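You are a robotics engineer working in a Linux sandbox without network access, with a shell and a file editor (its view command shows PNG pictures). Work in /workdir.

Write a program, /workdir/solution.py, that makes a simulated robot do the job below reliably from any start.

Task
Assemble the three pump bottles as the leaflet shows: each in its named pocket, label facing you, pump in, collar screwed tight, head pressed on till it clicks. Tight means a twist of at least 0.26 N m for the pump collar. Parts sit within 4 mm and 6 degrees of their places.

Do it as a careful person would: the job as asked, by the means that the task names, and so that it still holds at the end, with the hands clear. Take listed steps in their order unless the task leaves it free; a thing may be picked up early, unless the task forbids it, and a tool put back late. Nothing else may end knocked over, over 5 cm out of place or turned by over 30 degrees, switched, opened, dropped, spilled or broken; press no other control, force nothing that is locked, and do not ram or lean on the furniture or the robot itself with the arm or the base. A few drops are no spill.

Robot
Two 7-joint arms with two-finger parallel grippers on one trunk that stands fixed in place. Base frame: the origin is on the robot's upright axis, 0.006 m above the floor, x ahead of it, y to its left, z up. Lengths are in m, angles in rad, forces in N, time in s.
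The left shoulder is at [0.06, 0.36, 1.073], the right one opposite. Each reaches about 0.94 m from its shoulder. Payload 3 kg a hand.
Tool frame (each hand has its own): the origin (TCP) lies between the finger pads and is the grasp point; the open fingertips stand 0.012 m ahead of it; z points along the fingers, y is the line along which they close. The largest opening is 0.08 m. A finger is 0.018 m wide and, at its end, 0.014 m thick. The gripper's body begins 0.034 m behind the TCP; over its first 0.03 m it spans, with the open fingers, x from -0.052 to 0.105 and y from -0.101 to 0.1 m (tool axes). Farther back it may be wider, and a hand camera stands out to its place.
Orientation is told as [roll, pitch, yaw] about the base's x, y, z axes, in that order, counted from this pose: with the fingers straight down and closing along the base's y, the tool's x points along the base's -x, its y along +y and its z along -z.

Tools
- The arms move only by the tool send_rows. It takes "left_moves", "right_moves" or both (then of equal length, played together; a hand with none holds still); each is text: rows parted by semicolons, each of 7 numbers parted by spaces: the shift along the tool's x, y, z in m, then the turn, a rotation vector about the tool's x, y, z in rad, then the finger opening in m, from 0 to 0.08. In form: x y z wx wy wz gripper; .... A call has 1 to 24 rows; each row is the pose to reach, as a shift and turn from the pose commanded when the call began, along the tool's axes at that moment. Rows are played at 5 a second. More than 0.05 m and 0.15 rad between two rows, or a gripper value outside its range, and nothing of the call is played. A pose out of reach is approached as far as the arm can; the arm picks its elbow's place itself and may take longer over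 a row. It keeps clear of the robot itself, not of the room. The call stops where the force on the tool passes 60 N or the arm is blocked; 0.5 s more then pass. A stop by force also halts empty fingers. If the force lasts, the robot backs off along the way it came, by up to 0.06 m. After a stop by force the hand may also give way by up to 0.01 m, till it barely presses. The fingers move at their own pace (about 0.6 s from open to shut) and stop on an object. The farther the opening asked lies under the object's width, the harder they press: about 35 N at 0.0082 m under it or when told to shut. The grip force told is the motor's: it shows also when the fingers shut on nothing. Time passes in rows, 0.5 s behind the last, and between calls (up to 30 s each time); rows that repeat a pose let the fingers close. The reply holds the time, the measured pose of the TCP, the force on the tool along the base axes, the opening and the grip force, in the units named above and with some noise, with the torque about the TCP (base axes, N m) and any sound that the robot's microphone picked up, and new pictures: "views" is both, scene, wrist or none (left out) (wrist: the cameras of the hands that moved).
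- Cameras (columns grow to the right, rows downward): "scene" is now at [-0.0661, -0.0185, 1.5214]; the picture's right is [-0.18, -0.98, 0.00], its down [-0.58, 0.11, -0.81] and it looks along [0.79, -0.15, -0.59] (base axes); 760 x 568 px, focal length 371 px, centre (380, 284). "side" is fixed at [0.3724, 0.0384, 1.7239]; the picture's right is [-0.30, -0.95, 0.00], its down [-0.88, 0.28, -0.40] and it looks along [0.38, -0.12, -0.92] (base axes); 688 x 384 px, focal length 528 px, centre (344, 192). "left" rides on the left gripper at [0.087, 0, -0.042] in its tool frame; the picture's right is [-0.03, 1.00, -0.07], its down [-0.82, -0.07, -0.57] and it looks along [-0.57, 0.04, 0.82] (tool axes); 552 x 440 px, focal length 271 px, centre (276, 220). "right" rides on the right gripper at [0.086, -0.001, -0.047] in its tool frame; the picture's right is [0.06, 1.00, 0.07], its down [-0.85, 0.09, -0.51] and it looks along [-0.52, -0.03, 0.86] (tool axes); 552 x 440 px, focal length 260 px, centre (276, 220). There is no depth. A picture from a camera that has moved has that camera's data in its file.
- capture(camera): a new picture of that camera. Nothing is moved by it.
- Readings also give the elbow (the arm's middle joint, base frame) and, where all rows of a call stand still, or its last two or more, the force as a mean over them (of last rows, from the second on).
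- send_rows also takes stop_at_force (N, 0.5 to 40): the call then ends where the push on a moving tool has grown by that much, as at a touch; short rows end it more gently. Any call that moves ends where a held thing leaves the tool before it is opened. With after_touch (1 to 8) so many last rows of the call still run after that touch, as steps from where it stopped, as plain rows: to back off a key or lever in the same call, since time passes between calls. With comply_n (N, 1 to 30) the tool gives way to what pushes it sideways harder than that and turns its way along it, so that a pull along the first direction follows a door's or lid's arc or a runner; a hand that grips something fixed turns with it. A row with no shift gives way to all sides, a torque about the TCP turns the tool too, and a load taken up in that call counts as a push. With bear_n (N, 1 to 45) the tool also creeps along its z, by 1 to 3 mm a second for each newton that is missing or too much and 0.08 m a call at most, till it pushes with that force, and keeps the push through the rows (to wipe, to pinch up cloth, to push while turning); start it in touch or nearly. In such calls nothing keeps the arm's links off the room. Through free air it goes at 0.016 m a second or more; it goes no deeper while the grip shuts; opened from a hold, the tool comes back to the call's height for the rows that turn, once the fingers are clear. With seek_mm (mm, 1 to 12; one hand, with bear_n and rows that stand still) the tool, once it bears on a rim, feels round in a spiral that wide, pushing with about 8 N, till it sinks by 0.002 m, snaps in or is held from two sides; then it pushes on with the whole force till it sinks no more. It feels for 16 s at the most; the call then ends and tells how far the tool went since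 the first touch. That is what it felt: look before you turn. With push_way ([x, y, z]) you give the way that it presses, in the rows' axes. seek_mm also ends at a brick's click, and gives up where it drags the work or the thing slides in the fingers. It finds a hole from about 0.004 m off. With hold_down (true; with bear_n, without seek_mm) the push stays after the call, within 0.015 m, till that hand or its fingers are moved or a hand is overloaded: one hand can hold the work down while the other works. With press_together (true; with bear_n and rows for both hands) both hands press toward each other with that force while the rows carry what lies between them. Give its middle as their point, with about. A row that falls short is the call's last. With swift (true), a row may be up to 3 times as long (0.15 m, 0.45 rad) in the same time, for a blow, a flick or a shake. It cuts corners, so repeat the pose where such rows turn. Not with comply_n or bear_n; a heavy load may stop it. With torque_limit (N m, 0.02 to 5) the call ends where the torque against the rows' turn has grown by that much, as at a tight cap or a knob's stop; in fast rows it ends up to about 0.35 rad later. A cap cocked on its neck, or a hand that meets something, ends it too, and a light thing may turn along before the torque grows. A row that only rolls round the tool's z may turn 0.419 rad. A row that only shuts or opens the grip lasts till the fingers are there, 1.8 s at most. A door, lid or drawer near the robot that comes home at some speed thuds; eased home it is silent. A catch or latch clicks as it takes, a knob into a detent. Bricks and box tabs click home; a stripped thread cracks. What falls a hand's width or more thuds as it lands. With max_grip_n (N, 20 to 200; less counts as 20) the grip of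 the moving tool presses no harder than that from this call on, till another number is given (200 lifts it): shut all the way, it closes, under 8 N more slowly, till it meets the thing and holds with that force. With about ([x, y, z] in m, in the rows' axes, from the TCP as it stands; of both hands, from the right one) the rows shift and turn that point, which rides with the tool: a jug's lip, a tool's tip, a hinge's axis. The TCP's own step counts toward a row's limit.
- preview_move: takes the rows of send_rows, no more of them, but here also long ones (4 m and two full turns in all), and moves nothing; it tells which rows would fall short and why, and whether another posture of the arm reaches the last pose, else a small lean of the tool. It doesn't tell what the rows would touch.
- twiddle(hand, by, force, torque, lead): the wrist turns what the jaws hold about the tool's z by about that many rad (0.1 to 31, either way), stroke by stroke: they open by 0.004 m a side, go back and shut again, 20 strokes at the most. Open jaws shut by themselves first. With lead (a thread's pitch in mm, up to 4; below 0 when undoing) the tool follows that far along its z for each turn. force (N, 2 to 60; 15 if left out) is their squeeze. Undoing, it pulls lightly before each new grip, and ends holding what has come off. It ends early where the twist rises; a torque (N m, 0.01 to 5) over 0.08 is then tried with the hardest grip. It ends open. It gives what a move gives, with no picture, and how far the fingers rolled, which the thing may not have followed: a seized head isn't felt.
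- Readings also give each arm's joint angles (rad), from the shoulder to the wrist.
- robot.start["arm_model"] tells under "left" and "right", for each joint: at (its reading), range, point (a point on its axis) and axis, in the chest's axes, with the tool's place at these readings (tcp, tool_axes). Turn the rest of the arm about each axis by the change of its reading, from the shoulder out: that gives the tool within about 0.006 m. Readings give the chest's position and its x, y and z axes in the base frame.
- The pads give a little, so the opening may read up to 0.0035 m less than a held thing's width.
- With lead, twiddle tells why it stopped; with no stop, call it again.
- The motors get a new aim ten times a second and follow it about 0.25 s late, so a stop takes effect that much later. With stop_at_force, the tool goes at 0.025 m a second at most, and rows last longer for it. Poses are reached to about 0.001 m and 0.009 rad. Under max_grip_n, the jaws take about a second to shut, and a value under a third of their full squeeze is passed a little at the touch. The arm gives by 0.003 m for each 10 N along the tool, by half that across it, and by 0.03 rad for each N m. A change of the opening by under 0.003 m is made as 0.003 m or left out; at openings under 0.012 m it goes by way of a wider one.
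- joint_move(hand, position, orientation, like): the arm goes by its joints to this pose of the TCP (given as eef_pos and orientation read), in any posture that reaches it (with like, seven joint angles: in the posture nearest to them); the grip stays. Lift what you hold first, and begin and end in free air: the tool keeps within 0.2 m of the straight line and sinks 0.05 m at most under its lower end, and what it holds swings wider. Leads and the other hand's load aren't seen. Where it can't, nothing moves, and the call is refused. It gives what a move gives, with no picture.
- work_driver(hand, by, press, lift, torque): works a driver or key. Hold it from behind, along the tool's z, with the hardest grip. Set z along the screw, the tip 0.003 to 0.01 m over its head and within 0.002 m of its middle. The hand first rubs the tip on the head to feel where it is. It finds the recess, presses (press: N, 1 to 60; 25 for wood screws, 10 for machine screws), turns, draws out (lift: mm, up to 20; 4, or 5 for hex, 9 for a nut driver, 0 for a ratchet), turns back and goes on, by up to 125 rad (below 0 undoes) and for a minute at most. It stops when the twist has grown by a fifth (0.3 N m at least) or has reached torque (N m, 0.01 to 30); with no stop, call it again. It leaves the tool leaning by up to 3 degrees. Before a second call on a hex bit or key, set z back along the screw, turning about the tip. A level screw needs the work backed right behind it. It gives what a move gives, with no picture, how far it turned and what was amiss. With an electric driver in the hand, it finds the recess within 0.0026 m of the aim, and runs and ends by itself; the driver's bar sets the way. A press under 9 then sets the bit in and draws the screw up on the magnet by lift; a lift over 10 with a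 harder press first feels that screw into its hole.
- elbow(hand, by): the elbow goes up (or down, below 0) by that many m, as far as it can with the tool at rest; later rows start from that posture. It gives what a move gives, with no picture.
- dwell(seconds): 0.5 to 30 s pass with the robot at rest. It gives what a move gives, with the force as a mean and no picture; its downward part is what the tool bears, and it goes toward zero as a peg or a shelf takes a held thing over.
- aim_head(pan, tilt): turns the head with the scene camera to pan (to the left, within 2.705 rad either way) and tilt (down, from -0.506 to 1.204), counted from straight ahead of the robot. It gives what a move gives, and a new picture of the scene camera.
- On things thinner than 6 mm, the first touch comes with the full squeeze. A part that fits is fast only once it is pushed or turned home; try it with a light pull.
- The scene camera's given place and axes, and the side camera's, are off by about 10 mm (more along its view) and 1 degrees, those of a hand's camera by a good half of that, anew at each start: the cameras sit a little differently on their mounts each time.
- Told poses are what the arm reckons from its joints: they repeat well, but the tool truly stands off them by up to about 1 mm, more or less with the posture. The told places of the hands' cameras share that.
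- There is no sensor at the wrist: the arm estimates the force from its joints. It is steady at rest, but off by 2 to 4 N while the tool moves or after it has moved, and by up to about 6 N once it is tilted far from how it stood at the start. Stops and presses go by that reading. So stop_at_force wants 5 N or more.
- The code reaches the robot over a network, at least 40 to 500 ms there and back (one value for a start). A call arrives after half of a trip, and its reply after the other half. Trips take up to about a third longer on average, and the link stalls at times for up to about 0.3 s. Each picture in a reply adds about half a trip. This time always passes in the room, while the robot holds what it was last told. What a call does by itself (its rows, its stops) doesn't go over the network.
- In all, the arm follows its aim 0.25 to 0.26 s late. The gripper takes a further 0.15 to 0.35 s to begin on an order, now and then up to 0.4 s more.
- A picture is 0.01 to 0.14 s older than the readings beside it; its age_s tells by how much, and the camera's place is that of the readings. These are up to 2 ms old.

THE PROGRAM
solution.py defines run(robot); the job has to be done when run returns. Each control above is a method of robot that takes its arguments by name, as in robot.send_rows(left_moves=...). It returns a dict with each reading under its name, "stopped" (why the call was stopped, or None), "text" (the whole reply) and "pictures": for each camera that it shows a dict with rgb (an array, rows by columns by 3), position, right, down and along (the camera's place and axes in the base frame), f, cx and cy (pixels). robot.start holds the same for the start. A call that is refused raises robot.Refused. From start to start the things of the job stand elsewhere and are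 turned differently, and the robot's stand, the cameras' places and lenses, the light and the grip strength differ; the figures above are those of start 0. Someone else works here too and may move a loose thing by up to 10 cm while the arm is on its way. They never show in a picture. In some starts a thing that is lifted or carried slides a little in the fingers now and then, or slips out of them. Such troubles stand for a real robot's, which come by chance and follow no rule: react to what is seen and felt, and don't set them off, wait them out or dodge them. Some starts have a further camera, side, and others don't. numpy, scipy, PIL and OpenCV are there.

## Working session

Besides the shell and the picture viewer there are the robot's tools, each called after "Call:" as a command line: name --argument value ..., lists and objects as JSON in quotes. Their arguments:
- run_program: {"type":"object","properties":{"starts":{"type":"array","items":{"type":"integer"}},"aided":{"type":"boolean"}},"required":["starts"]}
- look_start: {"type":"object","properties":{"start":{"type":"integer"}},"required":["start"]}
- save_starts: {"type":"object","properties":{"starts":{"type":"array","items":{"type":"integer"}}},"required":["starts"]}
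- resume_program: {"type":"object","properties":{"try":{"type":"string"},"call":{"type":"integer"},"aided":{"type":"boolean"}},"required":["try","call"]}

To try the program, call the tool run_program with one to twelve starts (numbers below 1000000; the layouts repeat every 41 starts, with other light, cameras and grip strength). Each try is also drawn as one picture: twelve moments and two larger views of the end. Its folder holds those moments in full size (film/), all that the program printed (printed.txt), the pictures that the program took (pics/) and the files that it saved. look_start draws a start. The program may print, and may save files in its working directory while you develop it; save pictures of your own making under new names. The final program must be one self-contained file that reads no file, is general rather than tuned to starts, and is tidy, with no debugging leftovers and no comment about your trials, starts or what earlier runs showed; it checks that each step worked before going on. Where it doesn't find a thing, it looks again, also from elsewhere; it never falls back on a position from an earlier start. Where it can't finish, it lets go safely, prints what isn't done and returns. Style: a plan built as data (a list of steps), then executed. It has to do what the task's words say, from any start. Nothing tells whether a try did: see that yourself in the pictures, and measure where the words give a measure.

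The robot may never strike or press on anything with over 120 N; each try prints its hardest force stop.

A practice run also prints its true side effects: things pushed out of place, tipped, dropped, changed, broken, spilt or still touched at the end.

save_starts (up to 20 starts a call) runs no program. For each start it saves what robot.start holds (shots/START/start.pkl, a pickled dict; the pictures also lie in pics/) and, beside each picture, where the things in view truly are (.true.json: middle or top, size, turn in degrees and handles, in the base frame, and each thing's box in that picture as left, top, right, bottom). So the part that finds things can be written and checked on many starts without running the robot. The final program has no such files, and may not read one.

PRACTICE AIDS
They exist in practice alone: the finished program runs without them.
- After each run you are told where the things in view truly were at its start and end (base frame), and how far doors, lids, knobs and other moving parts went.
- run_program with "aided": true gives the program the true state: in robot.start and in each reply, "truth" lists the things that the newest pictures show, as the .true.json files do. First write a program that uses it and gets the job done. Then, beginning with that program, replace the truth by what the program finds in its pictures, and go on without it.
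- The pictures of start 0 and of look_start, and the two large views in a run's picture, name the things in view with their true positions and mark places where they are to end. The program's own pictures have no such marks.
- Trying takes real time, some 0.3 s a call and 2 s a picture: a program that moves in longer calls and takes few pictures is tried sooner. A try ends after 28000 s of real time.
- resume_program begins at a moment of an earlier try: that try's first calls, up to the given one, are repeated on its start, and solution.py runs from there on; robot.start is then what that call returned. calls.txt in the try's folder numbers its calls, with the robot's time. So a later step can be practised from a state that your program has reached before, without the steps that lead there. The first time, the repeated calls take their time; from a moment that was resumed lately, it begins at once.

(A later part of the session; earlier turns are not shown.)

```bash
cd /workdir && cat src/20_arm.py src/50_plan.py
```

```text
# ---------------------------------------------------------------- one arm

WIDE_OPEN, STEP_DOWN = 0.08, 0.02
ROWS_PER_CALL, ROWS_TO_NOTICE_SLIP = 24, 4
STILL = (np.zeros(3), np.zeros(3))


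class Arm:
    """Moves one hand to poses in the base frame and knows what it can reach."""

    def __init__(self, robot, side):
        self.robot, self.side, self.reply = robot, side, robot.start
        self.sign = 1 if side == "left" else -1
        self.home, self.gate = (tool_pose((ahead, 0.42 * self.sign, 1.1)) for ahead in (0.42, 0.56))
        self.opening = min(self.width, WIDE_OPEN)
        self.aim = self.pose
        self.held = self.held_pose = self.transfer = None
        self.wary = self.steadying = False

        model = robot.start["arm_model"][side]
        joints, tcp = np.array(model["point"]), np.array(model["tcp"])
        tool_z = np.array(model["tool_axes"])[2]
        self.shoulder = joints[0] + robot.start["chest position"]
        self.upper_arm = norm(joints[3] - joints[0])
        self.forearm = norm(joints[5] - joints[3])
        self.hand_length = (tcp - joints[5]) @ tool_z
        self.wrist_offset = norm(np.cross(tcp - joints[5], tool_z))
        self.roll_middle = self.sign * np.mean(model["range"][6])
        self.roll_span = np.ptp(model["range"][6]) / 2

        self.told_mount = inverse(self.pose) @ camera_pose(robot.start["pictures"][side])
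        self.mount_error = np.zeros(6)
        self.balance = None

    def reading(self, name):
        return np.array(self.reply[f"{self.side}_{name}"], float)

    @property
    def pose(self):
        turn = Rotation.from_euler("xyz", self.reading("orientation")).as_rotvec()
        return pose(self.reading("eef_pos"), turn) @ FINGERS_DOWN

    @property
    def width(self):
        return float(self.reading("width"))

    @property
    def twist(self):
        """The torque against a clockwise turn about the upright."""
        return self.reading("moment")[2]

    @property
    def clicked(self):
        return "snap" in str(self.reply.get("heard"))

    @property
    def mount(self):
        """The camera's pose in the tool frame."""
        return self.told_mount @ pose(self.mount_error[:3], self.mount_error[3:])

    def strain(self, poses):
        """How near tool poses are to the arm's limits, elbow up: 0 is easy, over 1 impossible."""
        tool_x, tool_y, tool_z, tcp = (poses[..., :3, column] for column in range(4))
        neck = tcp - self.hand_length * tool_z
        toward = self.shoulder - neck
        wrist = neck + self.wrist_offset * unit(toward - dot(toward, tool_z)[..., None] * tool_z)
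        span = norm(wrist - self.shoulder)
        along = unit(wrist - self.shoulder)
        ahead = (span ** 2 + self.upper_arm ** 2 - self.forearm ** 2) / (2 * span)
        rise = np.sqrt(np.maximum(self.upper_arm ** 2 - ahead ** 2, 0))
        elbow = self.shoulder + ahead[..., None] * along + rise[..., None] * unit(Z - along[..., 2:] * along)
        roll = np.arctan2(dot(elbow - neck, tool_y), dot(elbow - neck, tool_x))
        forearm = neck - elbow
        strains = [1 - (self.upper_arm + self.forearm - 0.004 - span) / 0.035,
                   1 - (span - 0.27) / 0.05,
                   1 - (self.roll_span - 0.25 - abs(wrap(roll - self.roll_middle))) / 0.6,
                   1 - (angle_between(forearm, tool_z) - 0.3) / 0.3,
                   1 - (2.0 - angle_between(np.cross(forearm, tool_z), np.cross(Z, forearm))) / 0.4,
                   1 - (1.3 - angle_between(tool_z, -Z)) / 0.4]
        return np.maximum(np.max(strains, axis=0), 0)

    def attitude(self, frame):
        """Split a tool pose into its tilt and its yaw, the yaw unwound into the wrist's range."""
        tilt = swing(-Z, frame[:3, 2])
        yaw = yaw_of(pose(turn=-tilt) @ frame @ inverse(FINGERS_DOWN))
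        middle = self.easy_yaw(frame[:3, 3])
        return tilt, middle + wrap(yaw - middle)

    def easy_yaw(self, at):
        """The yaw that leaves the wrist in the middle of its range."""
        return self.bearing(at) + self.roll_middle

    def bearing(self, at):
        return np.arctan2(at[1] - self.shoulder[1], at[0] - self.shoulder[0])

    def line(self, start, goal, step=0.04, turn=0.14):
        """Poses along a straight line, turning the way that the wrist allows."""
        (tilt0, yaw0), (tilt1, yaw1) = self.attitude(start), self.attitude(goal)
        shift = goal[:3, 3] - start[:3, 3]
        angle = np.hypot(abs(yaw1 - yaw0) + norm(np.cross(tilt0, tilt1)) / 2, norm(tilt1 - tilt0))
        count = max(1, int(np.ceil(max(norm(shift) / step, -shift[2] / STEP_DOWN, angle / turn))))
        return [pose(start[:3, 3] + part * shift, tilt0 + part * (tilt1 - tilt0))
                @ tool_pose((0, 0, 0), yaw0 + part * (yaw1 - yaw0))
                for part in np.arange(1, count + 1) / count]

    def lines(self, corners, step=0.04, turn=0.14):
        """Poses along straight lines, with a short rest at each corner."""
        return [each for start, goal in zip(corners, corners[1:])
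                for each in (*self.line(start, goal, step, turn), goal)][:-1]

    def send(self, rows, **options):
        """Play rows of (shift, turn) in the tool's axes; returns why they stopped, or None."""
        text = "; ".join(" ".join(f"{value:.5f}" for value in (*shift, *turn, self.opening))
                         for shift, turn in rows)
        try:
            self.reply = self.robot.send_rows(**{f"{self.side}_moves": text}, **options)
        except self.robot.Refused as refusal:
            raise Trouble(f"a move was refused ({refusal})") from refusal
        path = np.array([self.aim @ pose(*row) for row in (STILL, *rows)])
        self.follow_aim(pose(*rows[-1]), not self.reply["stopped"] and "bear_n" not in options)
        if self.held is not None:
            held = self.held
            held.pose = self.pose @ self.held_pose
            if self.width < 0.002 or self.reading("finger_force") < 3:
                reached = norm(path[:, :3, 3] - self.pose[:3, 3]).argmin()
                held.pose = path[max(reached - ROWS_TO_NOTICE_SLIP, 0)] @ self.held_pose
                self.held, held.lost = None, True
                raise Trouble(f"the {held.name} slipped out of the fingers")
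        return self.reply["stopped"]

    def follow_aim(self, played, as_asked):
        """Keep an estimate of the commanded pose, from which the next rows count."""
        error = inverse(self.pose) @ self.aim @ played
        trust = 0.6 * (as_asked and self.is_at(self.aim @ played))
        self.aim = self.pose @ pose(trust * ramp(norm(played[:3, 3]), 0.3, 0) * error[:3, 3], trust * turn_of(error))

    def play(self, poses, **options):
        while poses:
            back = inverse(self.aim)
            rows = [((back @ each)[:3, 3], turn_of(back @ each)) for each in poses[:ROWS_PER_CALL]]
            rows = rows[:1] + list(itertools.takewhile(lambda row: norm(row[1]) < 2.9, rows[1:]))
            poses = poses[len(rows):]
            stopped = self.send(rows, **options)
            if stopped:
                return stopped
        return None

    def is_at(self, goal, within=0.008):
        error = inverse(goal) @ self.pose
        return norm(error[:3, 3]) < within and norm(turn_of(error)) < 10 * within

    def move(self, *goals, step=0.04):
        """Go through free air by straight lines; once the hand has been stopped, slowly and by touch."""
        stopped = self.play(self.lines((self.pose, *goals), step), **({"stop_at_force": 15} if self.wary else {}))
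        self.wary |= bool(stopped)
        if stopped or not self.is_at(goals[-1]):
            raise Trouble(f"the {self.side} hand did not get to its place ({stopped or 'it fell short'})")

    def settle(self, goal):
        """Go to a pose nearby and take out what is left of the error."""
        for within in (0.0006, 0.0008, 0.001):
            if not self.is_at(goal, within):
                self.move(goal, step=0.01)

    def feel(self, goal, force=8, step=0.005):
        """Go toward a pose till the hand touches something; tells whether it did.

        The force estimate jumps as the arm sets off, so a light touch right at the start is tried again.
        """
        start = self.pose
        stopped = self.play(self.line(start, goal, step), stop_at_force=force)
        if stopped and force < 10 and self.is_at(start, 0.001):
            stopped = self.play(self.line(start, goal, step), stop_at_force=force)
        return bool(stopped)

    def reach(self, goal, name):
        """Bring the open fingers around a thing, by touch."""
        if all(self.feel(goal) and not self.is_at(goal, 0.002) for _ in range(2)):
            raise Trouble(f"the fingers met something on their way to the {name}")

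    def hop(self, goal, height):
        """Rise to a height, and go across till the hand is over a pose."""
        self.move(*(shifted(each, (height - each[2, 3]) * Z) for each in (self.pose, goal)))

    def seek(self):
        """Bear down lightly and feel round for a hole."""
        self.send([STILL] * 4, bear_n=6, seek_mm=4, push_way=(-self.pose[2, :3]).tolist())

    def shove(self, step):
        """Press down hard, slanting against the arm's outward give; tells whether a click was heard."""
        here = self.pose
        self.feel(shifted(here, -0.047 * (Z + 0.1 * level(self.bearing(here[:3, 3])))), 40, step)
        return self.clicked

    def roll_to(self, goal):
        """Turn the empty hand briskly about its own axis, and go on to a pose close by."""
        angle = self.attitude(self.aim)[1] - self.attitude(goal)[1]
        turns = np.linspace(0, angle, int(abs(angle) / 0.4) + 2)[1:]
        if self.play([self.aim @ pose(turn=turn * Z) for turn in turns] + [goal]) or not self.is_at(goal):
            raise Trouble(f"the {self.side} hand cannot turn back")

    def grip(self, width, name):
        self.opening = 0.0
        self.send([STILL])
        if not -0.006 < self.width - width < 0.003:
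            raise Trouble(f"the fingers did not close on the {name}")

    def release(self):
        self.held, self.steadying, self.opening = None, False, self.opening or min(self.width + 0.026, WIDE_OPEN)
        self.send([STILL])

    def fold(self):
        """Go home from the gate by the joints, so that the elbow does not swing out to the side."""
        in_one_plane = self.reading("joint angles") * (0, 1, 0, 1, 0, 1, 0)
        try:
            self.reply = self.robot.joint_move(hand=self.side, position=self.home[:3, 3].tolist(),
                                               orientation=[0.0, 0.0, 0.0], like=in_one_plane.tolist())
        except self.robot.Refused:
            self.move(self.home, step=0.01)
        self.aim = self.pose

    def keep_elbow_up(self):
        sag = self.shoulder[2] + 0.08 - self.reading("elbow")[2]
        if sag > 0 and self.strain(self.pose) < 0.2:
            self.reply = self.robot.elbow(hand=self.side, by=float(sag + 0.1))

    def picture(self):
        return View(self, self.robot.capture(camera=self.side)["pictures"][self.side])


def camera_pose(picture):
    axes = np.stack([picture["right"], picture["down"], picture["along"]], axis=1)
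    return pose(picture["position"], Rotation.from_matrix(axes).as_rotvec())


# ---------------------------------------------------------------- choosing grips, ways and places

FACING_ROBOT = -np.pi / 2
HOVER = 0.07
LEANS = (0, 0.1, -0.1, 0.2, -0.2, 0.3, -0.3, 0.4, -0.4)
SLANTS = (0, 0.6, -0.6)
MOST_STRAIN, AWKWARD = 0.95, 6.0


@dataclass(frozen=True)
class Hold:
    """Where the fingers take a part: the TCP, yaw and lean of the tool in the part's frame, and the width there.

    A makeshift hold only serves to set the part down somewhere else.
    """
    at: tuple
    yaw: float
    width: float
    cost: float = 0.0
    makeshift: bool = False
    lean: float = 0.0


@dataclass(frozen=True)
class Handling:
    """How a part is held, how far it rises to come free, and how far it sinks to its seat."""
    holds: list
    spare_opening: float
    lift: float
    entry: float
    lean_cost: float
    slants: tuple = (0,)
    proud: float = 0.004


def handling_of(part):
    size = part.scale
    if part.shape is HOLDER:
        height = HOLDER_TOP * size - 0.008
        walls = [Hold((0, side * 0.0363 * size, height), yaw, 0.0193 * size) for side in SIDES for yaw in (0, np.pi)]
        dividers = [Hold((side * POCKET_PITCH * size / 2, 0, height), way * np.pi / 2, 0.0307 * size)
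                    for side in SIDES for way in SIDES]
        return Handling(walls + dividers, 0.02, 0.035, 0.035, 1.5, proud=0.012)
    if part.shape is PUMP:
        length = TUBE_LENGTH * size + 0.012
        holds = [Hold((0, 0, PUMP_GRIP), yaw, 0.0132 * size) for yaw in ALL_ROUND]
        return Handling(holds, 0.02, length, length, 6, proud=0.007)
    if part.shape is COLLAR:
        holds = [Hold((0, 0, height), yaw, COLLAR_WIDTH * size, cost)
                 for height, cost in ((0.017, 0), (0.011 * size + 0.0135, 2)) for yaw in ALL_ROUND]
        return Handling(holds, 0.009, 0, (STEM_TOP + COLLAR_LOOSE) * size + 0.008, 3, SLANTS, 0.007)
    if part.shape is HEAD:
        holds = [Hold((0, 0, height), side * np.pi / 2 + skew, HEAD_WIDTH * size, cost + abs(skew) + (side < 0))
                 for height, cost in ((HEAD_GRIP * size, 0), (0.011 * size + 0.0135, 1))
                 for side in SIDES for skew in (0, 0.25, -0.25, 0.5, -0.5)]
        holds += [Hold((0, -out * size, HEAD_GRIP * size), yaw + side * np.pi / 2, width * size, 1, True)
                  for out, width, yaws in ((0, HEAD_WIDTH + 0.002, (0.62, -0.62, 0.8, -0.8)), (0.029, 0.008, (0,)),
                                           (0.013, 0.05, np.pi / 2 + np.linspace(-0.36, 0.36, 5)))
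                  for side in SIDES for yaw in yaws]
        return Handling(holds, 0.009, 0, HEAD_DEPTH * size + 0.008, 3, SLANTS, 0.011)
    entry = (HOLDER_TOP - POCKET_FLOOR) * size + 0.012
    if part.lying:
        holds = [Hold(size * (height * Z - 0.012 * np.sign(lean) * level(yaw)), yaw, 0.052 * size, 0, True, lean)
                 for height, leans in ((0.088, (0.8, -1.15)), (0.06, (1.6, -1.6)), (0.03, (1.6, -1.6)))
                 for lean in leans for yaw in ALL_ROUND[::6]]
        return Handling(holds, 0.02, HOVER, entry, 2)
    holds = [Hold((0, 0, BOTTLE_TOP * size + 0.001), yaw, NECK_WIDTH * size) for yaw in NECK_FLATS]
    return Handling(holds, 0.02, 0.04, entry, 5)


@dataclass
class Seat:
    """Where a part belongs: a pose in the frame of its support, or in the base frame."""
    support: Thing
    offset: np.ndarray

    @property
    def pose(self):
        return self.support.pose @ self.offset if self.support else self.offset


@dataclass
class Transfer:
    """A way to bring a part to its seat: tool is the grip in the part's frame, path the hand's way out from it."""
    cost: float
    arm: Arm
    tool: np.ndarray
    width: float
    opening: float
    way: np.ndarray
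    path: list
    origin: Seat
    seat: Seat = None


def strain_cost(strain):
    return np.where(strain > MOST_STRAIN, np.inf, strain ** 2)


def gap_cost(gap):
    return np.where(gap < 0, np.inf, 3 * ramp(gap, 0.012, 0) ** 3 + 3 * ramp(gap, 0.003, 0))


def path_cost(bench, arm, path, opening, ignored):
    cost = strain_cost(arm.strain(np.array(path)).max())
    if np.isinf(cost) or not bench.within_span(path[0]):
        return np.inf
    aside = abs(wrap(arm.attitude(path[0])[1] - arm.bearing(path[0][:3, 3])))
    return float(cost + 0.05 * aside + gap_cost(bench.clearance(path, opening, ignored).min()))


def rising(tool, height, way=Z, step=0.025):
    return [shifted(tool, part * way) for part in np.linspace(0, height, int(height / step) + 2)]


def picks(bench, arm, part, lean, ignored, makeshift=False):
    """The ways in which a hand with this lean can take a part from where it is."""
    handling = handling_of(part)
    for hold in handling.holds:
        tool, opening = tool_pose(hold.at, hold.yaw, hold.lean + lean), hold.width + handling.spare_opening
        grip = part.pose @ tool
        if hold.makeshift > makeshift or np.isinf(path_cost(bench, arm, [grip], opening, ignored)):
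            continue
        options, doubt = [], 2 * sum(norm(turn_of(inverse(tool) @ failed)) < 0.25 for failed in part.failed_grips)
        for slant in handling.slants:
            way = unit(Z + slant * np.cross(grip[:3, 1], Z))
            path = rising(grip, max(HOVER, handling.lift), way, 0.004 if slant else 0.025)
            path += rising(path[-1], 0.05)[1:] if slant else []
            cost = path_cost(bench, arm, path, opening, ignored) + 0.3 * abs(slant) + doubt
            options.append(Transfer(cost + hold.cost + handling.lean_cost * abs(lean), arm, tool, hold.width,
                                    opening, way, path, Seat(None, part.pose)))
            if cost < 0.3:
                break
        best = min(options, key=lambda option: option.cost)
        if np.isfinite(best.cost):
            yield best


def plan_transfer(bench, arms, part, seat):
    """The easiest way to bring a part onto a seat, or None."""
    handling, ignored = handling_of(part), [part, seat.support]
    if seat.support not in (None, bench.holder):
        ignored += bench.load(seat.support)
    best, place_costs = None, {}
    for lean, arm in itertools.product(LEANS, arms):
        if best and best.cost < handling.lean_cost * abs(lean):
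            break
        for pick in picks(bench, arm, part, lean, (part,), seat.support is None):
            for turn in (0,) if part.shape.period else ALL_ROUND:
                tool = seat.pose @ pose(turn=turn * Z) @ pick.tool
                key = arm, tuple(np.round(tool, 4).flat)
                if key not in place_costs:
                    path = rising(tool, handling.entry if seat.support else 2 * HOVER)
                    place_costs[key] = path_cost(bench, arm, path, pick.opening, ignored)
                if pick.cost + place_costs[key] < (best.cost if best else np.inf):
                    best = replace(pick, cost=pick.cost + place_costs[key],
                                   seat=Seat(seat.support, seat.offset @ pose(turn=turn * Z)))
    return best


def can_go_on(bench, arms, part, stop, seat):
    """Whether a part could easily be brought from another pose to its seat or, if it lay there, be stood up."""
    actual, part.pose = part.pose, stop
    seats = [Seat(None, upright(*part.at[:2], bench.table, yaw)) for yaw in ALL_ROUND[::3]] if part.lying else [seat]
    easy = any(getattr(plan_transfer(bench, arms, part, each), "cost", np.inf) < 4 for each in seats)
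    part.pose = actual
    return easy


def plan_stopover(bench, arms, part, seat):
    """A free spot on the table or on a tray where a part can be set down and taken anew, or None."""
    spots = np.vstack([GROUND[::12, ::12][bench.room[::12, ::12] > 0.045] + bench.table * Z, bench.bottle_spots,
                       bench.tray.to_base([(x, -0.06, TRAY_FLOOR) for x in np.linspace(-0.07, 0.07, 5)])])
    handiness = norm(spots - part.at) + spots[:, 0] - np.minimum(norm(spots - bench.holder.at), 0.25)
    spots = spots[np.argsort(handiness)]
    for stance, radius in [(pose(), 0.044), (part.tipped(), 0.075)][:1 + part.lying]:
        free = spots[bench.free_radius(spots, part) > radius][:10]
        transfers = (plan_transfer(bench, arms, part, Seat(None, upright(*spot, yaw_of(seat.pose) + turn) @ stance))
                     for turn in (0, 1.6, -1.6, 3.1, 0.8, -0.8, 2.4, -2.4) for spot in free)
        useful = (each for each in transfers if each and can_go_on(bench, arms, part, each.seat.pose, seat))
        best = min(itertools.islice(useful, 5), key=lambda transfer: transfer.cost, default=None)
        if best:
            return best.seat
    return None


def plan_rake(bench, arm, pump_pose, collar, goal):
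    """Tool poses that put the tip of a held pump into a collar, draw it to a point and come out."""
    pump, options = Thing("pump", PUMP, pump_pose, bench.scale), []
    for turn, lean in itertools.product((0, 0.25, -0.25, 0.5, -0.5), (0.45, 0.6, 0.75)):
        tool = tool_pose((0, 0, 0), yaw_of(bench.tray.pose) + np.pi / 2 + turn, lean)
        axis, near_tip = (tool @ pump_pose)[:3, 2], carry(tool @ pump_pose, (0.009 - TUBE_LENGTH * bench.scale) * Z)
        corners = [shifted(tool, at + 0.0155 * bench.scale * Z - near_tip + out * axis)
                   for at, out in ((goal, 0.04), (collar.at, 0.02), (collar.at, 0), (goal, 0), (goal, 0.04))]
        path = np.array(arm.lines(corners, 0.02))
        gap = bench.clearance(path, 0.013, (collar, arm.held), pump).min()
        options.append((strain_cost(arm.strain(path).max()) + gap_cost(gap) + 2 * (1 - axis[2]) + abs(turn), corners))
    cost, corners = min(options, key=lambda option: option[0])
    if np.isinf(cost):
        raise OutOfReach(f"not even a tube reaches the {collar.name}")
    return corners


def rake_goal(bench, arms, collar, seat):
    """The nearest point on the tray to which a collar can slide and from which it can be taken."""
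    goals = bench.tray.to_base([(x, y, TRAY_FLOOR) for x in np.linspace(-0.08, 0.08, 9) for y in (-0.005, -0.025)])
    ways = collar.at + np.linspace(0.2, 1, 9)[:, None, None] * (goals - collar.at)
    tightness = ramp(np.min([bench.free_radius(points, collar) for points in ways], axis=0), 0.025, 0)
    for goal in goals[np.argsort(norm(goals - collar.at) + tightness)]:
        if can_go_on(bench, arms, collar, pose(goal), seat):
            return goal
    raise OutOfReach(f"there is no better place for the {collar.name}")


def reach_cost(arm, points, lean_cost):
    """How hard it is for an arm to work at each of these points."""
    return np.min([strain_cost(arm.strain(np.array([tool_pose(at, arm.bearing(at), lean) for at in points])))
                   + lean_cost * lean for lean in (0, 0.1, 0.2, 0.3)], axis=0)


def crowding_cost(bench, arm, part, feet):
    """How hard it is to pick a part up when a bottle stands at each of these points."""
    ignored = [thing for thing in bench.things if thing is part or bench.tray not in (thing, thing.rests_on)]
    heights, radii = bench.scale * np.array([(0.05, 0.085, 0.13, 0.16), (0.03, 0.03, 0.018, 0.018)])
    column = feet[:, None] + heights[:, None] * Z
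    costs = np.full(len(feet), 5.0)
    for pick in (pick for lean in LEANS[:7] for pick in picks(bench, arm, part, lean, ignored)):
        open_ = costs > pick.cost
        own = np.array([carry(inverse(tool), column[open_]) for tool in pick.path])
        gaps = np.min([prism.distance(own) - radii for prism in HAND_BODY], axis=(0, 1, 3))
        costs[open_] = np.minimum(costs[open_], pick.cost + gap_cost(gaps))
    return costs


def holder_places(bench, left, right):
    """Poses on the bare table in which the holder faces the robot, the handiest first."""
    holder = bench.holder
    outline = holder.scale * HOLDER.points[::5]
    places, costs = [], []
    for yaw in FACING_ROBOT + np.array([0, 0.06, -0.06, 0.12, -0.12, 0.24, -0.24, 0.5, -0.5, 0.8, -0.8]):
        if places and abs(yaw - FACING_ROBOT) > 0.3:
            break
        centres = GROUND[::2][bench.room[::2] > 0.045] + bench.table * Z
        centres = centres[np.all([norm(centres - arm.shoulder) < 0.92 for arm in (left, right)], axis=0)]
        room = bench.room[ground_cells(centres[:, None] + carry(pose(turn=yaw * Z), outline))].min(axis=1)
        places += [upright(*centre, yaw) for centre in centres[room > 0]]
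        costs.extend(3 * abs(yaw - FACING_ROBOT) + 0.025 / room[room > 0])
    if abs(wrap(yaw_of(holder.pose) - FACING_ROBOT)) < 0.1:
        places, costs = places + [holder.pose], costs + [0.3]
    if not places:
        return []
    feet = np.array([carry(place, holder.scale * POCKET_PITCH * np.outer(ROW, X)) for place in places])
    spots, index = np.unique(np.round(feet.reshape(-1, 3) / 0.008) * 0.008, axis=0, return_inverse=True)
    index = index.reshape(-1, 3)
    reach = reach_cost(left, spots + 0.17 * bench.scale * Z, 5) + reach_cost(right, spots + 0.27 * bench.scale * Z, 8)
    costs = costs + np.minimum(reach, 6)[index].sum(axis=1)
    for part in bench.things:
        if part.shape in (COLLAR, HEAD):
            costs += crowding_cost(bench, right, part, spots)[index].max(axis=1)
    return [places[each] for each in np.argsort(costs)]


def within_reach(arm, tool):
    """The tool pose, drawn toward the shoulder as far as it has to be."""
    inward = -level(arm.bearing(tool[:3, 3]))
    return next((each for each in rising(tool, 0.15, inward) if arm.strain(each) < MOST_STRAIN), tool)


def way_out(bench, arm):
    """The direction in which a hand can rise: slanting, if the rack is above it."""
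    others = [thing for thing in bench.things if thing is not bench.tray]
    return max((unit(Z + slant * np.cross(arm.pose[:3, 1], Z)) for slant in SLANTS),
               key=lambda way: min(0, *bench.clearance(rising(arm.pose, HOVER, way)[1:], arm.width, others)))


def route(bench, arm, goal):
    """Corners of a clear way for the hand and its load to a pose, as low as it can be."""
    start = arm.pose

    def gap(*corners):
        path = [corners[0]] + arm.lines(corners, 0.02, 0.14)
        if arm.strain(np.array(path)).max() > max(1, arm.strain(start) + 0.02):
            return -1
        return bench.clearance_of(arm, path)

    ample = min(0.008, gap(start), gap(goal)) - 0.002
    heights = np.arange(min(start[2, 3], goal[2, 3]), max(start[2, 3], goal[2, 3], bench.table + 0.4) + 0.05, 0.02)
    for least, height in itertools.product((ample, min(ample, 0) - 0.001), heights):
        up, over = (within_reach(arm, shifted(end, (height - end[2, 3]) * Z)) if height > end[2, 3] else end
                    for end in (start, goal))
        detours = [[], [tool_pose(end[:3, 3], arm.attitude(end)[1]) for end in (up, over)]]
        if arm.held is bench.holder:
            detours += [[shifted(over, up[:3, 3] - over[:3, 3])], [shifted(up, over[:3, 3] - up[:3, 3])]]
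        for between in detours:
            if gap(up, *between, over) > 0.015 and min(gap(start, up), gap(over, goal)) > least:
                return [each for each in (up, *between, over) if each is not start and each is not goal] + [goal]
    raise Trouble(f"there is no clear way for the {arm.side} hand")


def vantages(bench, arm, target, distance, azimuth, pitch):
    """Poses from which a hand's camera looks at a point, nearest to the wished direction first."""
    mount = arm.mount
    for turn, nod in sorted(itertools.product((0, 0.25, -0.25, 0.5, -0.5), (0, 0.15, -0.15, 0.3, -0.3)), key=norm):
        along = np.sin(pitch + nod) * level(azimuth + turn) - np.cos(pitch + nod) * Z
        tool = tool_pose((0, 0, 0), azimuth + turn, pitch + nod - np.arctan2(-mount[0, 2], mount[2, 2]))
        tool = shifted(tool, target - distance * along - (tool @ mount)[:3, 3])
        inside = tool[0, 3] > 0.33 and bench.within_span(tool)
        if inside and arm.strain(tool) < 0.7 and bench.clearance_of(arm, [tool]) > 0.02:
            yield np.hypot(turn, nod) + arm.strain(tool), tool
```

```bash
cd /workdir && sed -n '408,428p' runs/070_start329/calls.txt; cat ex.sh resume.sh; cat dev/trace.py; cat src/15_shapes.py | head -150
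```

```text
408 644.1 s capture
409 645.3 s send_rows
410 649.0 s send_rows
411 650.1 s send_rows
412 651.9 s send_rows
413 653.1 s send_rows
414 656.6 s send_rows
415 658.0 s send_rows
416 658.1 s capture
417 660.5 s send_rows
418 660.6 s capture
419 684.2 s send_rows
420 684.3 s capture
421 685.9 s send_rows
422 689.3 s send_rows
423 690.5 s send_rows
424 692.1 s send_rows
425 695.8 s send_rows
426 699.0 s send_rows
427 699.1 s capture
428 701.2 s send_rows
#!/bin/bash
cd /workdir; cat src/*.py dev/trace.py dev/exlib.py $1 > solution.py; python -c "import solution"
#!/bin/bash
# resume.sh rundir from to
cd /workdir; ./build.sh; python - "$@" >> solution.py <<'PY'
import sys,zlib,base64
d,a,b=sys.argv[1:4]
print('_STATE=%r\n_FROM=%s;_TO=%s'%(base64.b64encode(zlib.compress(open(f'runs/{d}/state_{int(a):02d}.pkl','rb').read(),9)),a,b))
PY
grep "== STEP $2 " runs/$1/trace.txt; wc -c solution.py

# ======== dev only
import pickle as _pk, time as _tm, traceback as _tb, sys as _sys
np.set_printoptions(precision=4,suppress=True,linewidth=200)
class _T:
    n=0; clock=0; truth=[]; f=None; log=[]; job=None
def _say(*a):
    if _T.f: print(*a,file=_T.f,flush=True)
def _where():
    f=_sys._getframe(2); o=[]
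    while f:
        n=f.f_code.co_name
        if n in('carry_out','run'): break
        if n not in('send','play','w') and n[0] not in '<_': o.append(n)
        f=f.f_back
    return '.'.join(o[:3][::-1])
class _Proxy:
    def __init__(s,r): s.r=r; s.start=r.start; s.Refused=r.Refused
    def __getattr__(s,name):
        def call(**k):
            if globals().get('_DROP') and name=='send_rows': _drop(k)
            try: r=getattr(s.r,name)(**k)
            except s.Refused as e: _T.log.append((name,str(e))); _say('REFUSED',e); raise
            _T.n+=1
            _T.log.append((name,{**r,'pictures':{c:{a:b for a,b in p.items() if a!='rgb'} for c,p in r.get('pictures',{}).items()}}))
            if name=='capture': _T.truth=r.get('truth') or []; _say(_T.n,'PIC',k['camera'],_where()); return r
            h=k.get('hand') or('left' if 'left_moves' in k else 'right'); _T.clock=r['clock']
            ex=[l[:110] for l in r['text'].split('\n') if not l.startswith(('clock','left_','right_','chest','stops so far','head pan','left joints','right joints'))]
            ex=['TOUCH' if 'the push' in e or 'by as much' in e else e for e in ex]
            _say(_T.n,r['clock'],h[0],_where(),r[h+'_eef_pos'],r[h+'_orientation'],'F',r[h+'_ft_force'],'M',r[h+'_moment'][2],'w',r[h+'_width'],round(r[h+'_finger_force']),*ex)
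            return r
        return call
_dropped=set()
def _drop(k):
    arm=next((a for a in _T.job.arms if a.held and a.side+'_moves' in k),None)
    f=_sys._getframe(); names=[]
    while f: names.append(f.f_code.co_name); f=f.f_back
    if not arm or arm.held.kind not in _DROP or arm.held.name in _dropped or 'present' not in names: return
    _dropped.add(arm.held.name); rows=[r.split() for r in k[arm.side+'_moves'].split(';')]
    at=np.random.default_rng(int(_T.clock*10)).integers(len(rows)); rows=(rows+[list(rows[-1]) for _ in range(9)])[:min(at+9,24)]
    for r in rows[at:at+3]: r[6]='%.4f'%min(.08,arm.width+.012)
    for i in range(at+7,len(rows)): rows[i]=rows[at+6]
    k[arm.side+'_moves']='; '.join(' '.join(r) for r in rows); _say('DROP',arm.held.name,at,len(rows))
_KEY={'holder':'holder','bottle':'bottle','pump':'dip','collar':'collar','head':'head','tray':'pump tray'}
_MID={'holder':(0,0,.018),'bottle':(0,0,.058),'pump':(0,0,-.036),'collar':(0,0,.0085),'head':(0,-.01275,.011),'tray':(0,0,.06)}
def _err(t):
    c=t.to_base(_MID[t.kind]); C=[x for x in _T.truth if (t.name.split()[0] if t.kind=='bottle' else _KEY[t.kind]) in x['name']]
    if not C: return 'no truth'
    x=min(C,key=lambda x:norm(c-x['centre']))
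    return 'err %s yaw %.0f tilt %.0f/%s'%(((c-x['centre'])*1e3).round(1),np.degrees(wrap(yaw_of(t.pose)-np.radians(x['yaw']))) if t.shape.period else 0,np.degrees(tilt_of(t.pose)),x['tilt'])
def _wrap(o,name,after=None,before=None):
    f=o[name] if isinstance(o,dict) else getattr(o,name)
    def w(*a,**k):
        b=before(*a) if before else None; t=_tm.process_time(); r=f(*a,**k)
        if after: after(r,b,_tm.process_time()-t,*a)
        return r
    o.__setitem__(name,w) if isinstance(o,dict) else setattr(o,name,w)
_wrap(Bench,'spot',lambda r,b,dt,s,t,*a:_say('   spot',t.name,r,'%.2f'%t.agreement,'moved',((t.at-b[:3,3])*1e3).round(1),'%.1f'%np.degrees(wrap(yaw_of(t.pose)-yaw_of(b))),_err(t),'%.1fs'%dt),lambda s,t,*a:t.pose)
def _ih(r,b,dt,s,arm,v):
    d=arm.held_pose@inverse(b); _say('   inhand',arm.held.name,'%.2f'%arm.held.agreement,(d[:3,3]*1e3).round(1),np.degrees(turn_of(d)).round(1),_err(arm.held),'%.1fs'%dt)
_wrap(Bench,'spot_in_hand',_ih,lambda s,arm,v:arm.held_pose)
_wrap(Bench,'set_height',lambda r,b,dt,s,h,v:_say('   table %.4f seen %.4f scale %.3f'%(h,b,s.scale),[round(x['size'][0]/(.26 if 'holder' in x['name'] else .27),3) for x in _T.truth if 'holder' in x['name'] or x['name']=='pump tray'],*[a.mount_error*1e3 for a in _T.job.arms]),lambda s,h,v:s.table)
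_wrap(Bench,'read_label',lambda r,b,dt,s,t,v:_say('   label',t.name,r.round(1)))
_wrap(Bench,'read_plates',lambda r,b,dt,s,v:_say('   plates',r[0].round(1),r[1]))
_wrap(globals(),'plan_transfer',lambda r,b,dt,B,A,p,*a:_say('   plan',p.name,r and '%s cost %.1f lean %.1f at %s way %s'%(r.arm.side,r.cost,tilt_of(r.tool@FINGERS_DOWN),r.tool[:3,3],r.way.round(1)),'%.1fs'%dt))
_wrap(Bench,'spot_on_axis',lambda r,b,dt,s,t,f,v:_say('   axis',t.name,'%.2f'%r.agreement,((r.at-f[:3,3])*1e3).round(1),'%.1f'%np.degrees(yaw_of(inverse(f)@r.pose)),_err(r)))
def _fi(r,b,dt,t,*a):
    if _sys._getframe(2).f_code.co_name=='inspect': _say('   final',t.name,'%.2f'%r.agreement,((r.at-t.at)*1e3).round(1),'%.1f'%np.degrees(yaw_of(inverse(_T.job.bench.holder.pose)@r.pose)),_err(r))
_wrap(globals(),'fitted',_fi)
def _step(job,step):
    _T.job=job; _say('== STEP',PLAN.index(step),step.what,'after call',_T.n)
    if not globals().get('_REPLAY'): _save(job,'state_%02d.pkl'%PLAN.index(step))
def _shapes(): return {'h':HOLDER,'p':PUMP,'c':COLLAR,'d':HEAD,'t':PUMP_TRAY,**BOTTLES,**{k:v for k,v in globals().items() if isinstance(v,type) and v.__module__==Job.__module__}}
def _save(job,fn):
    K={id(v):k for k,v in _shapes().items()}
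    class P(_pk.Pickler):
        def persistent_id(s,o): return 'robot' if isinstance(o,_Proxy) else 'reply' if isinstance(o,dict) and 'pictures' in o else K.get(id(o))
    try: P(open(fn,'wb')).dump(job.__dict__)
    except Exception as e: _say('no state',e)
def _load(fn,robot):
    class U(_pk.Unpickler):
        def persistent_load(s,k): return robot if k=='robot' else robot.start if k=='reply' else _shapes()[k]
    job=Job.__new__(Job); job.__dict__.update(U(fn).load()); job.bench.__dict__.setdefault('bottle_spots',np.array([t.at for t in job.bench.things if t.kind=='bottle' and not t.rests_on]).reshape(-1,3)); return job
_wrap(globals(),'carry_out',None,_step)
_print=print
def print(*a,**k):
    _print(*a,**k)
    if 'file' not in k: _say('!!',*a)
_run=run
def run(robot):
    _T.f=_T.f or open('trace.txt','w')
    try:
        if globals().get('_STATE'):
            import io,base64,zlib
            job=_load(io.BytesIO(zlib.decompress(base64.b64decode(_STATE))),_Proxy(robot))
            job.glances=itertools.cycle((0,.4,-.4))
            for a in job.arms: a.wary=a.steadying=False; job.__dict__.setdefault('holder_slides',False); a.gate=tool_pose((.56,.42*a.sign,1.1)); a.aim=a.pose; a.opening=0. if a.held else min(a.width,.08)
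            if globals().get('_EXTRA'): _T.job=job; _EXTRA(job)
            for step in PLAN[_FROM:_TO]:
                if not carry_out(job,step): break
        else:
            if globals().get('_TO'): del PLAN[_TO:]
            _run(_Proxy(robot))
    except Exception:
        if globals().get('_REPLAY'): raise
        print(_tb.format_exc()[-700:])
    finally:
        if not globals().get('_REPLAY'): _pk.dump((dict(robot.start),_T.log),open('log.pkl','wb'))
    print('clock',_T.clock,'calls',_T.n,'cpu %.0f'%_tm.process_time())


# ---------------------------------------------------------------- shapes

PAINTS = ("plain", "black", "pale", "wood", "brass", "brown", "green", "blue")
EDGE = np.dtype([("point", float, 3), ("direction", float, 3), ("faces", float, (2, 3)), ("sharp", bool),
                 ("rounding", float), ("margin", float), ("paint", int), ("length", float)])


class Prism:
    """An upright convex prism: its planes and points along its edges. Without a paint, it isn't looked for."""

    def __init__(self, outline, low, high, paint, rounding=0.0, creases=True):
        foot, top = (np.column_stack([outline, np.full(len(outline), z)]) for z in (low, high))
        following = np.roll(np.arange(len(outline)), -1)
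        sides = unit(np.cross(foot[following] - foot, Z))
        self.rounding = rounding
        self.normals = np.vstack([sides, Z, -Z])
        self.offsets = np.append(dot(sides, foot), [high, -low]) + rounding
        self.centre = (foot + top).mean(axis=0) / 2
        self.radius = norm(top - self.centre).max() + rounding

        spacing = np.clip(self.radius / 8, 0.003, 0.008)
        margin = np.clip(0.4 * np.min(dot(sides, foot - self.centre) + rounding), self.radius / 14, 0.009)
        edges = []
        for this, then in enumerate(following):
            for start, end, face, sharp in ((foot[this], foot[then], -Z, creases),
                                            (top[this], top[then], Z, creases),
                                            (foot[then], top[then], sides[then], creases and len(outline) == 4)):
                count = int(norm(end - start) / spacing + 0.8)
                edges += [(start + (end - start) * (index + 0.5) / count, unit(end - start), (sides[this], face),
                           sharp, rounding, margin, PAINTS.index(paint) if paint else -1, norm(end - start) / count)
                          for index in range(count)]
        self.edges = np.array(edges, EDGE)

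    def moved(self, frame):
        other, turn = copy.deepcopy(self), frame[:3, :3].T
        other.centre, other.normals = carry(frame, self.centre), self.normals @ turn
        other.offsets += other.normals @ frame[:3, 3]
        other.edges["point"] = carry(frame, self.edges["point"])
        for name in ("direction", "faces"):
            other.edges[name] = self.edges[name] @ turn
        return other

    def distance(self, points):
        return np.max(points @ self.normals.T - self.offsets, axis=-1)

    def hides(self, eye, points):
        """Whether the lines from the eye to the points pass through the prism."""
        gap = self.normals @ eye - self.offsets + 0.0005 + 0.3 * self.rounding
        rate = (points - eye) @ self.normals.T + 1e-12
        cut = -gap / rate
        return np.max(np.where(rate < 0, cut, 0), axis=1) < np.min(np.where(rate > 0, cut, 1), axis=1, initial=1)


def box(length, width, low, high, paint="plain", x=0.0, y=0.0, rounding=0.0):
    corners = np.array([(-1, -1), (1, -1), (1, 1), (-1, 1)]) * (length / 2 - rounding, width / 2 - rounding)
    return Prism(corners + (x, y), low + rounding, high - rounding, paint, rounding, high > low and not rounding)


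def rod(radius, low, high, paint="plain"):
    return Prism(1.005 * radius * level(ALL_ROUND)[:, :2], low, high, paint, creases=paint != "black")


class Shape:
    """Prisms that make up a body; it looks the same after a turn by period, and falls forward by tip."""

    def __init__(self, *prisms, period=2 * np.pi, tip=0.0):
        self.prisms, self.period, self.tip = prisms, period, tip
        edges = np.concatenate([prism.edges for prism in prisms])
        self.edges = edges[edges["paint"] >= 0]
        points = edges["point"] + edges["rounding"][:, None] * edges["faces"].sum(axis=1)
        points = np.vstack([points + share * edges["length"][:, None] * edges["direction"]
                            for share in (-0.5, 0.5, -0.17, 0.17)])
        self.points = points[np.unique(np.round(points / 0.0025), axis=0, return_index=True)[1]]
        self.grain = max(np.percentile(self.edges["margin"], 60), 0.003)

    def yaws(self):
        """Turns close enough to each other for one of them to match any picture."""
        step = 2 * self.grain / norm(self.points[:, :2]).max()
        return np.linspace(0, self.period, int(self.period / min(step, 0.2)) + 1, endpoint=False)


@dataclass(eq=False)
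class Thing:
    name: str
    shape: Shape
    pose: np.ndarray = field(default_factory=pose)
    scale: float = 1.0
    rests_on: object = None
    agreement: float = 0.0
    lost: bool = False
    blank_sides: object = 0.0
    failed_grips: tuple = ()

    @property
    def kind(self):
        return self.name.split()[-1]

    @property
    def at(self):
        return self.pose[:3, 3]

    @property
    def lying(self):
        return tilt_of(self.pose) > 0.7

    def to_base(self, points):
        return carry(self.pose, self.scale * np.asarray(points))

    def to_own(self, points):
        return (points - self.at) @ self.pose[:3, :3] / self.scale

    def tipped(self, share=1.0):
        """The pose in which the thing rests over the origin when it has fallen forward, or a share of the way."""
        turn = share * self.shape.tip * X
        points = self.scale * carry(pose(turn=turn), self.shape.points)
        return pose(-np.append(points[:, :2].mean(axis=0), points[:, 2].min()), turn)

    def joined(self, others):
        """This thing and others as one body."""
        prisms = [prism.moved(pose(self.to_own(other.at), turn_of(inverse(self.pose) @ other.pose)))
                  for other in others for prism in other.shape.prisms]
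        return replace(self, shape=Shape(*self.shape.prisms, *prisms)) if others else self

    def hides(self, eye, points):
        eye, points = self.to_own(eye), self.to_own(points)
        rays = unit(points - eye)
        hidden = np.zeros(len(points), bool)
        for prism in self.shape.prisms:
            toward = prism.centre - eye
            near = (rays @ toward) ** 2 > toward @ toward - prism.radius ** 2
            if near.any():
                hidden[near] |= prism.hides(eye, points[near])
        return hidden

    def outline(self, eye):
        """The edges that face the eye, in the base frame; only those on the silhouette keep their paint."""
        edges = self.shape.edges
        rays = unit(self.to_own(eye) - edges["point"])
        facing = np.sum(dot(edges["faces"], rays[:, None]) > 0, axis=1)
        across = np.cross(edges["direction"], rays)
        shown = ((facing == 1) | ((facing == 2) & edges["sharp"])) & (norm(across) > 0.15)
        edges, across = edges[shown], unit(across[shown])
        outward = np.sign(dot(across, edges["faces"].sum(axis=1)))[:, None]
        edges["point"] = self.to_base(edges["point"] + edges["rounding"][:, None] * outward * across)
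        edges["direction"] = outward * edges["direction"] @ self.pose[:3, :3].T
        edges["paint"] *= facing[shown] == 1
        return edges[~self.hides(eye, edges["point"])]
```

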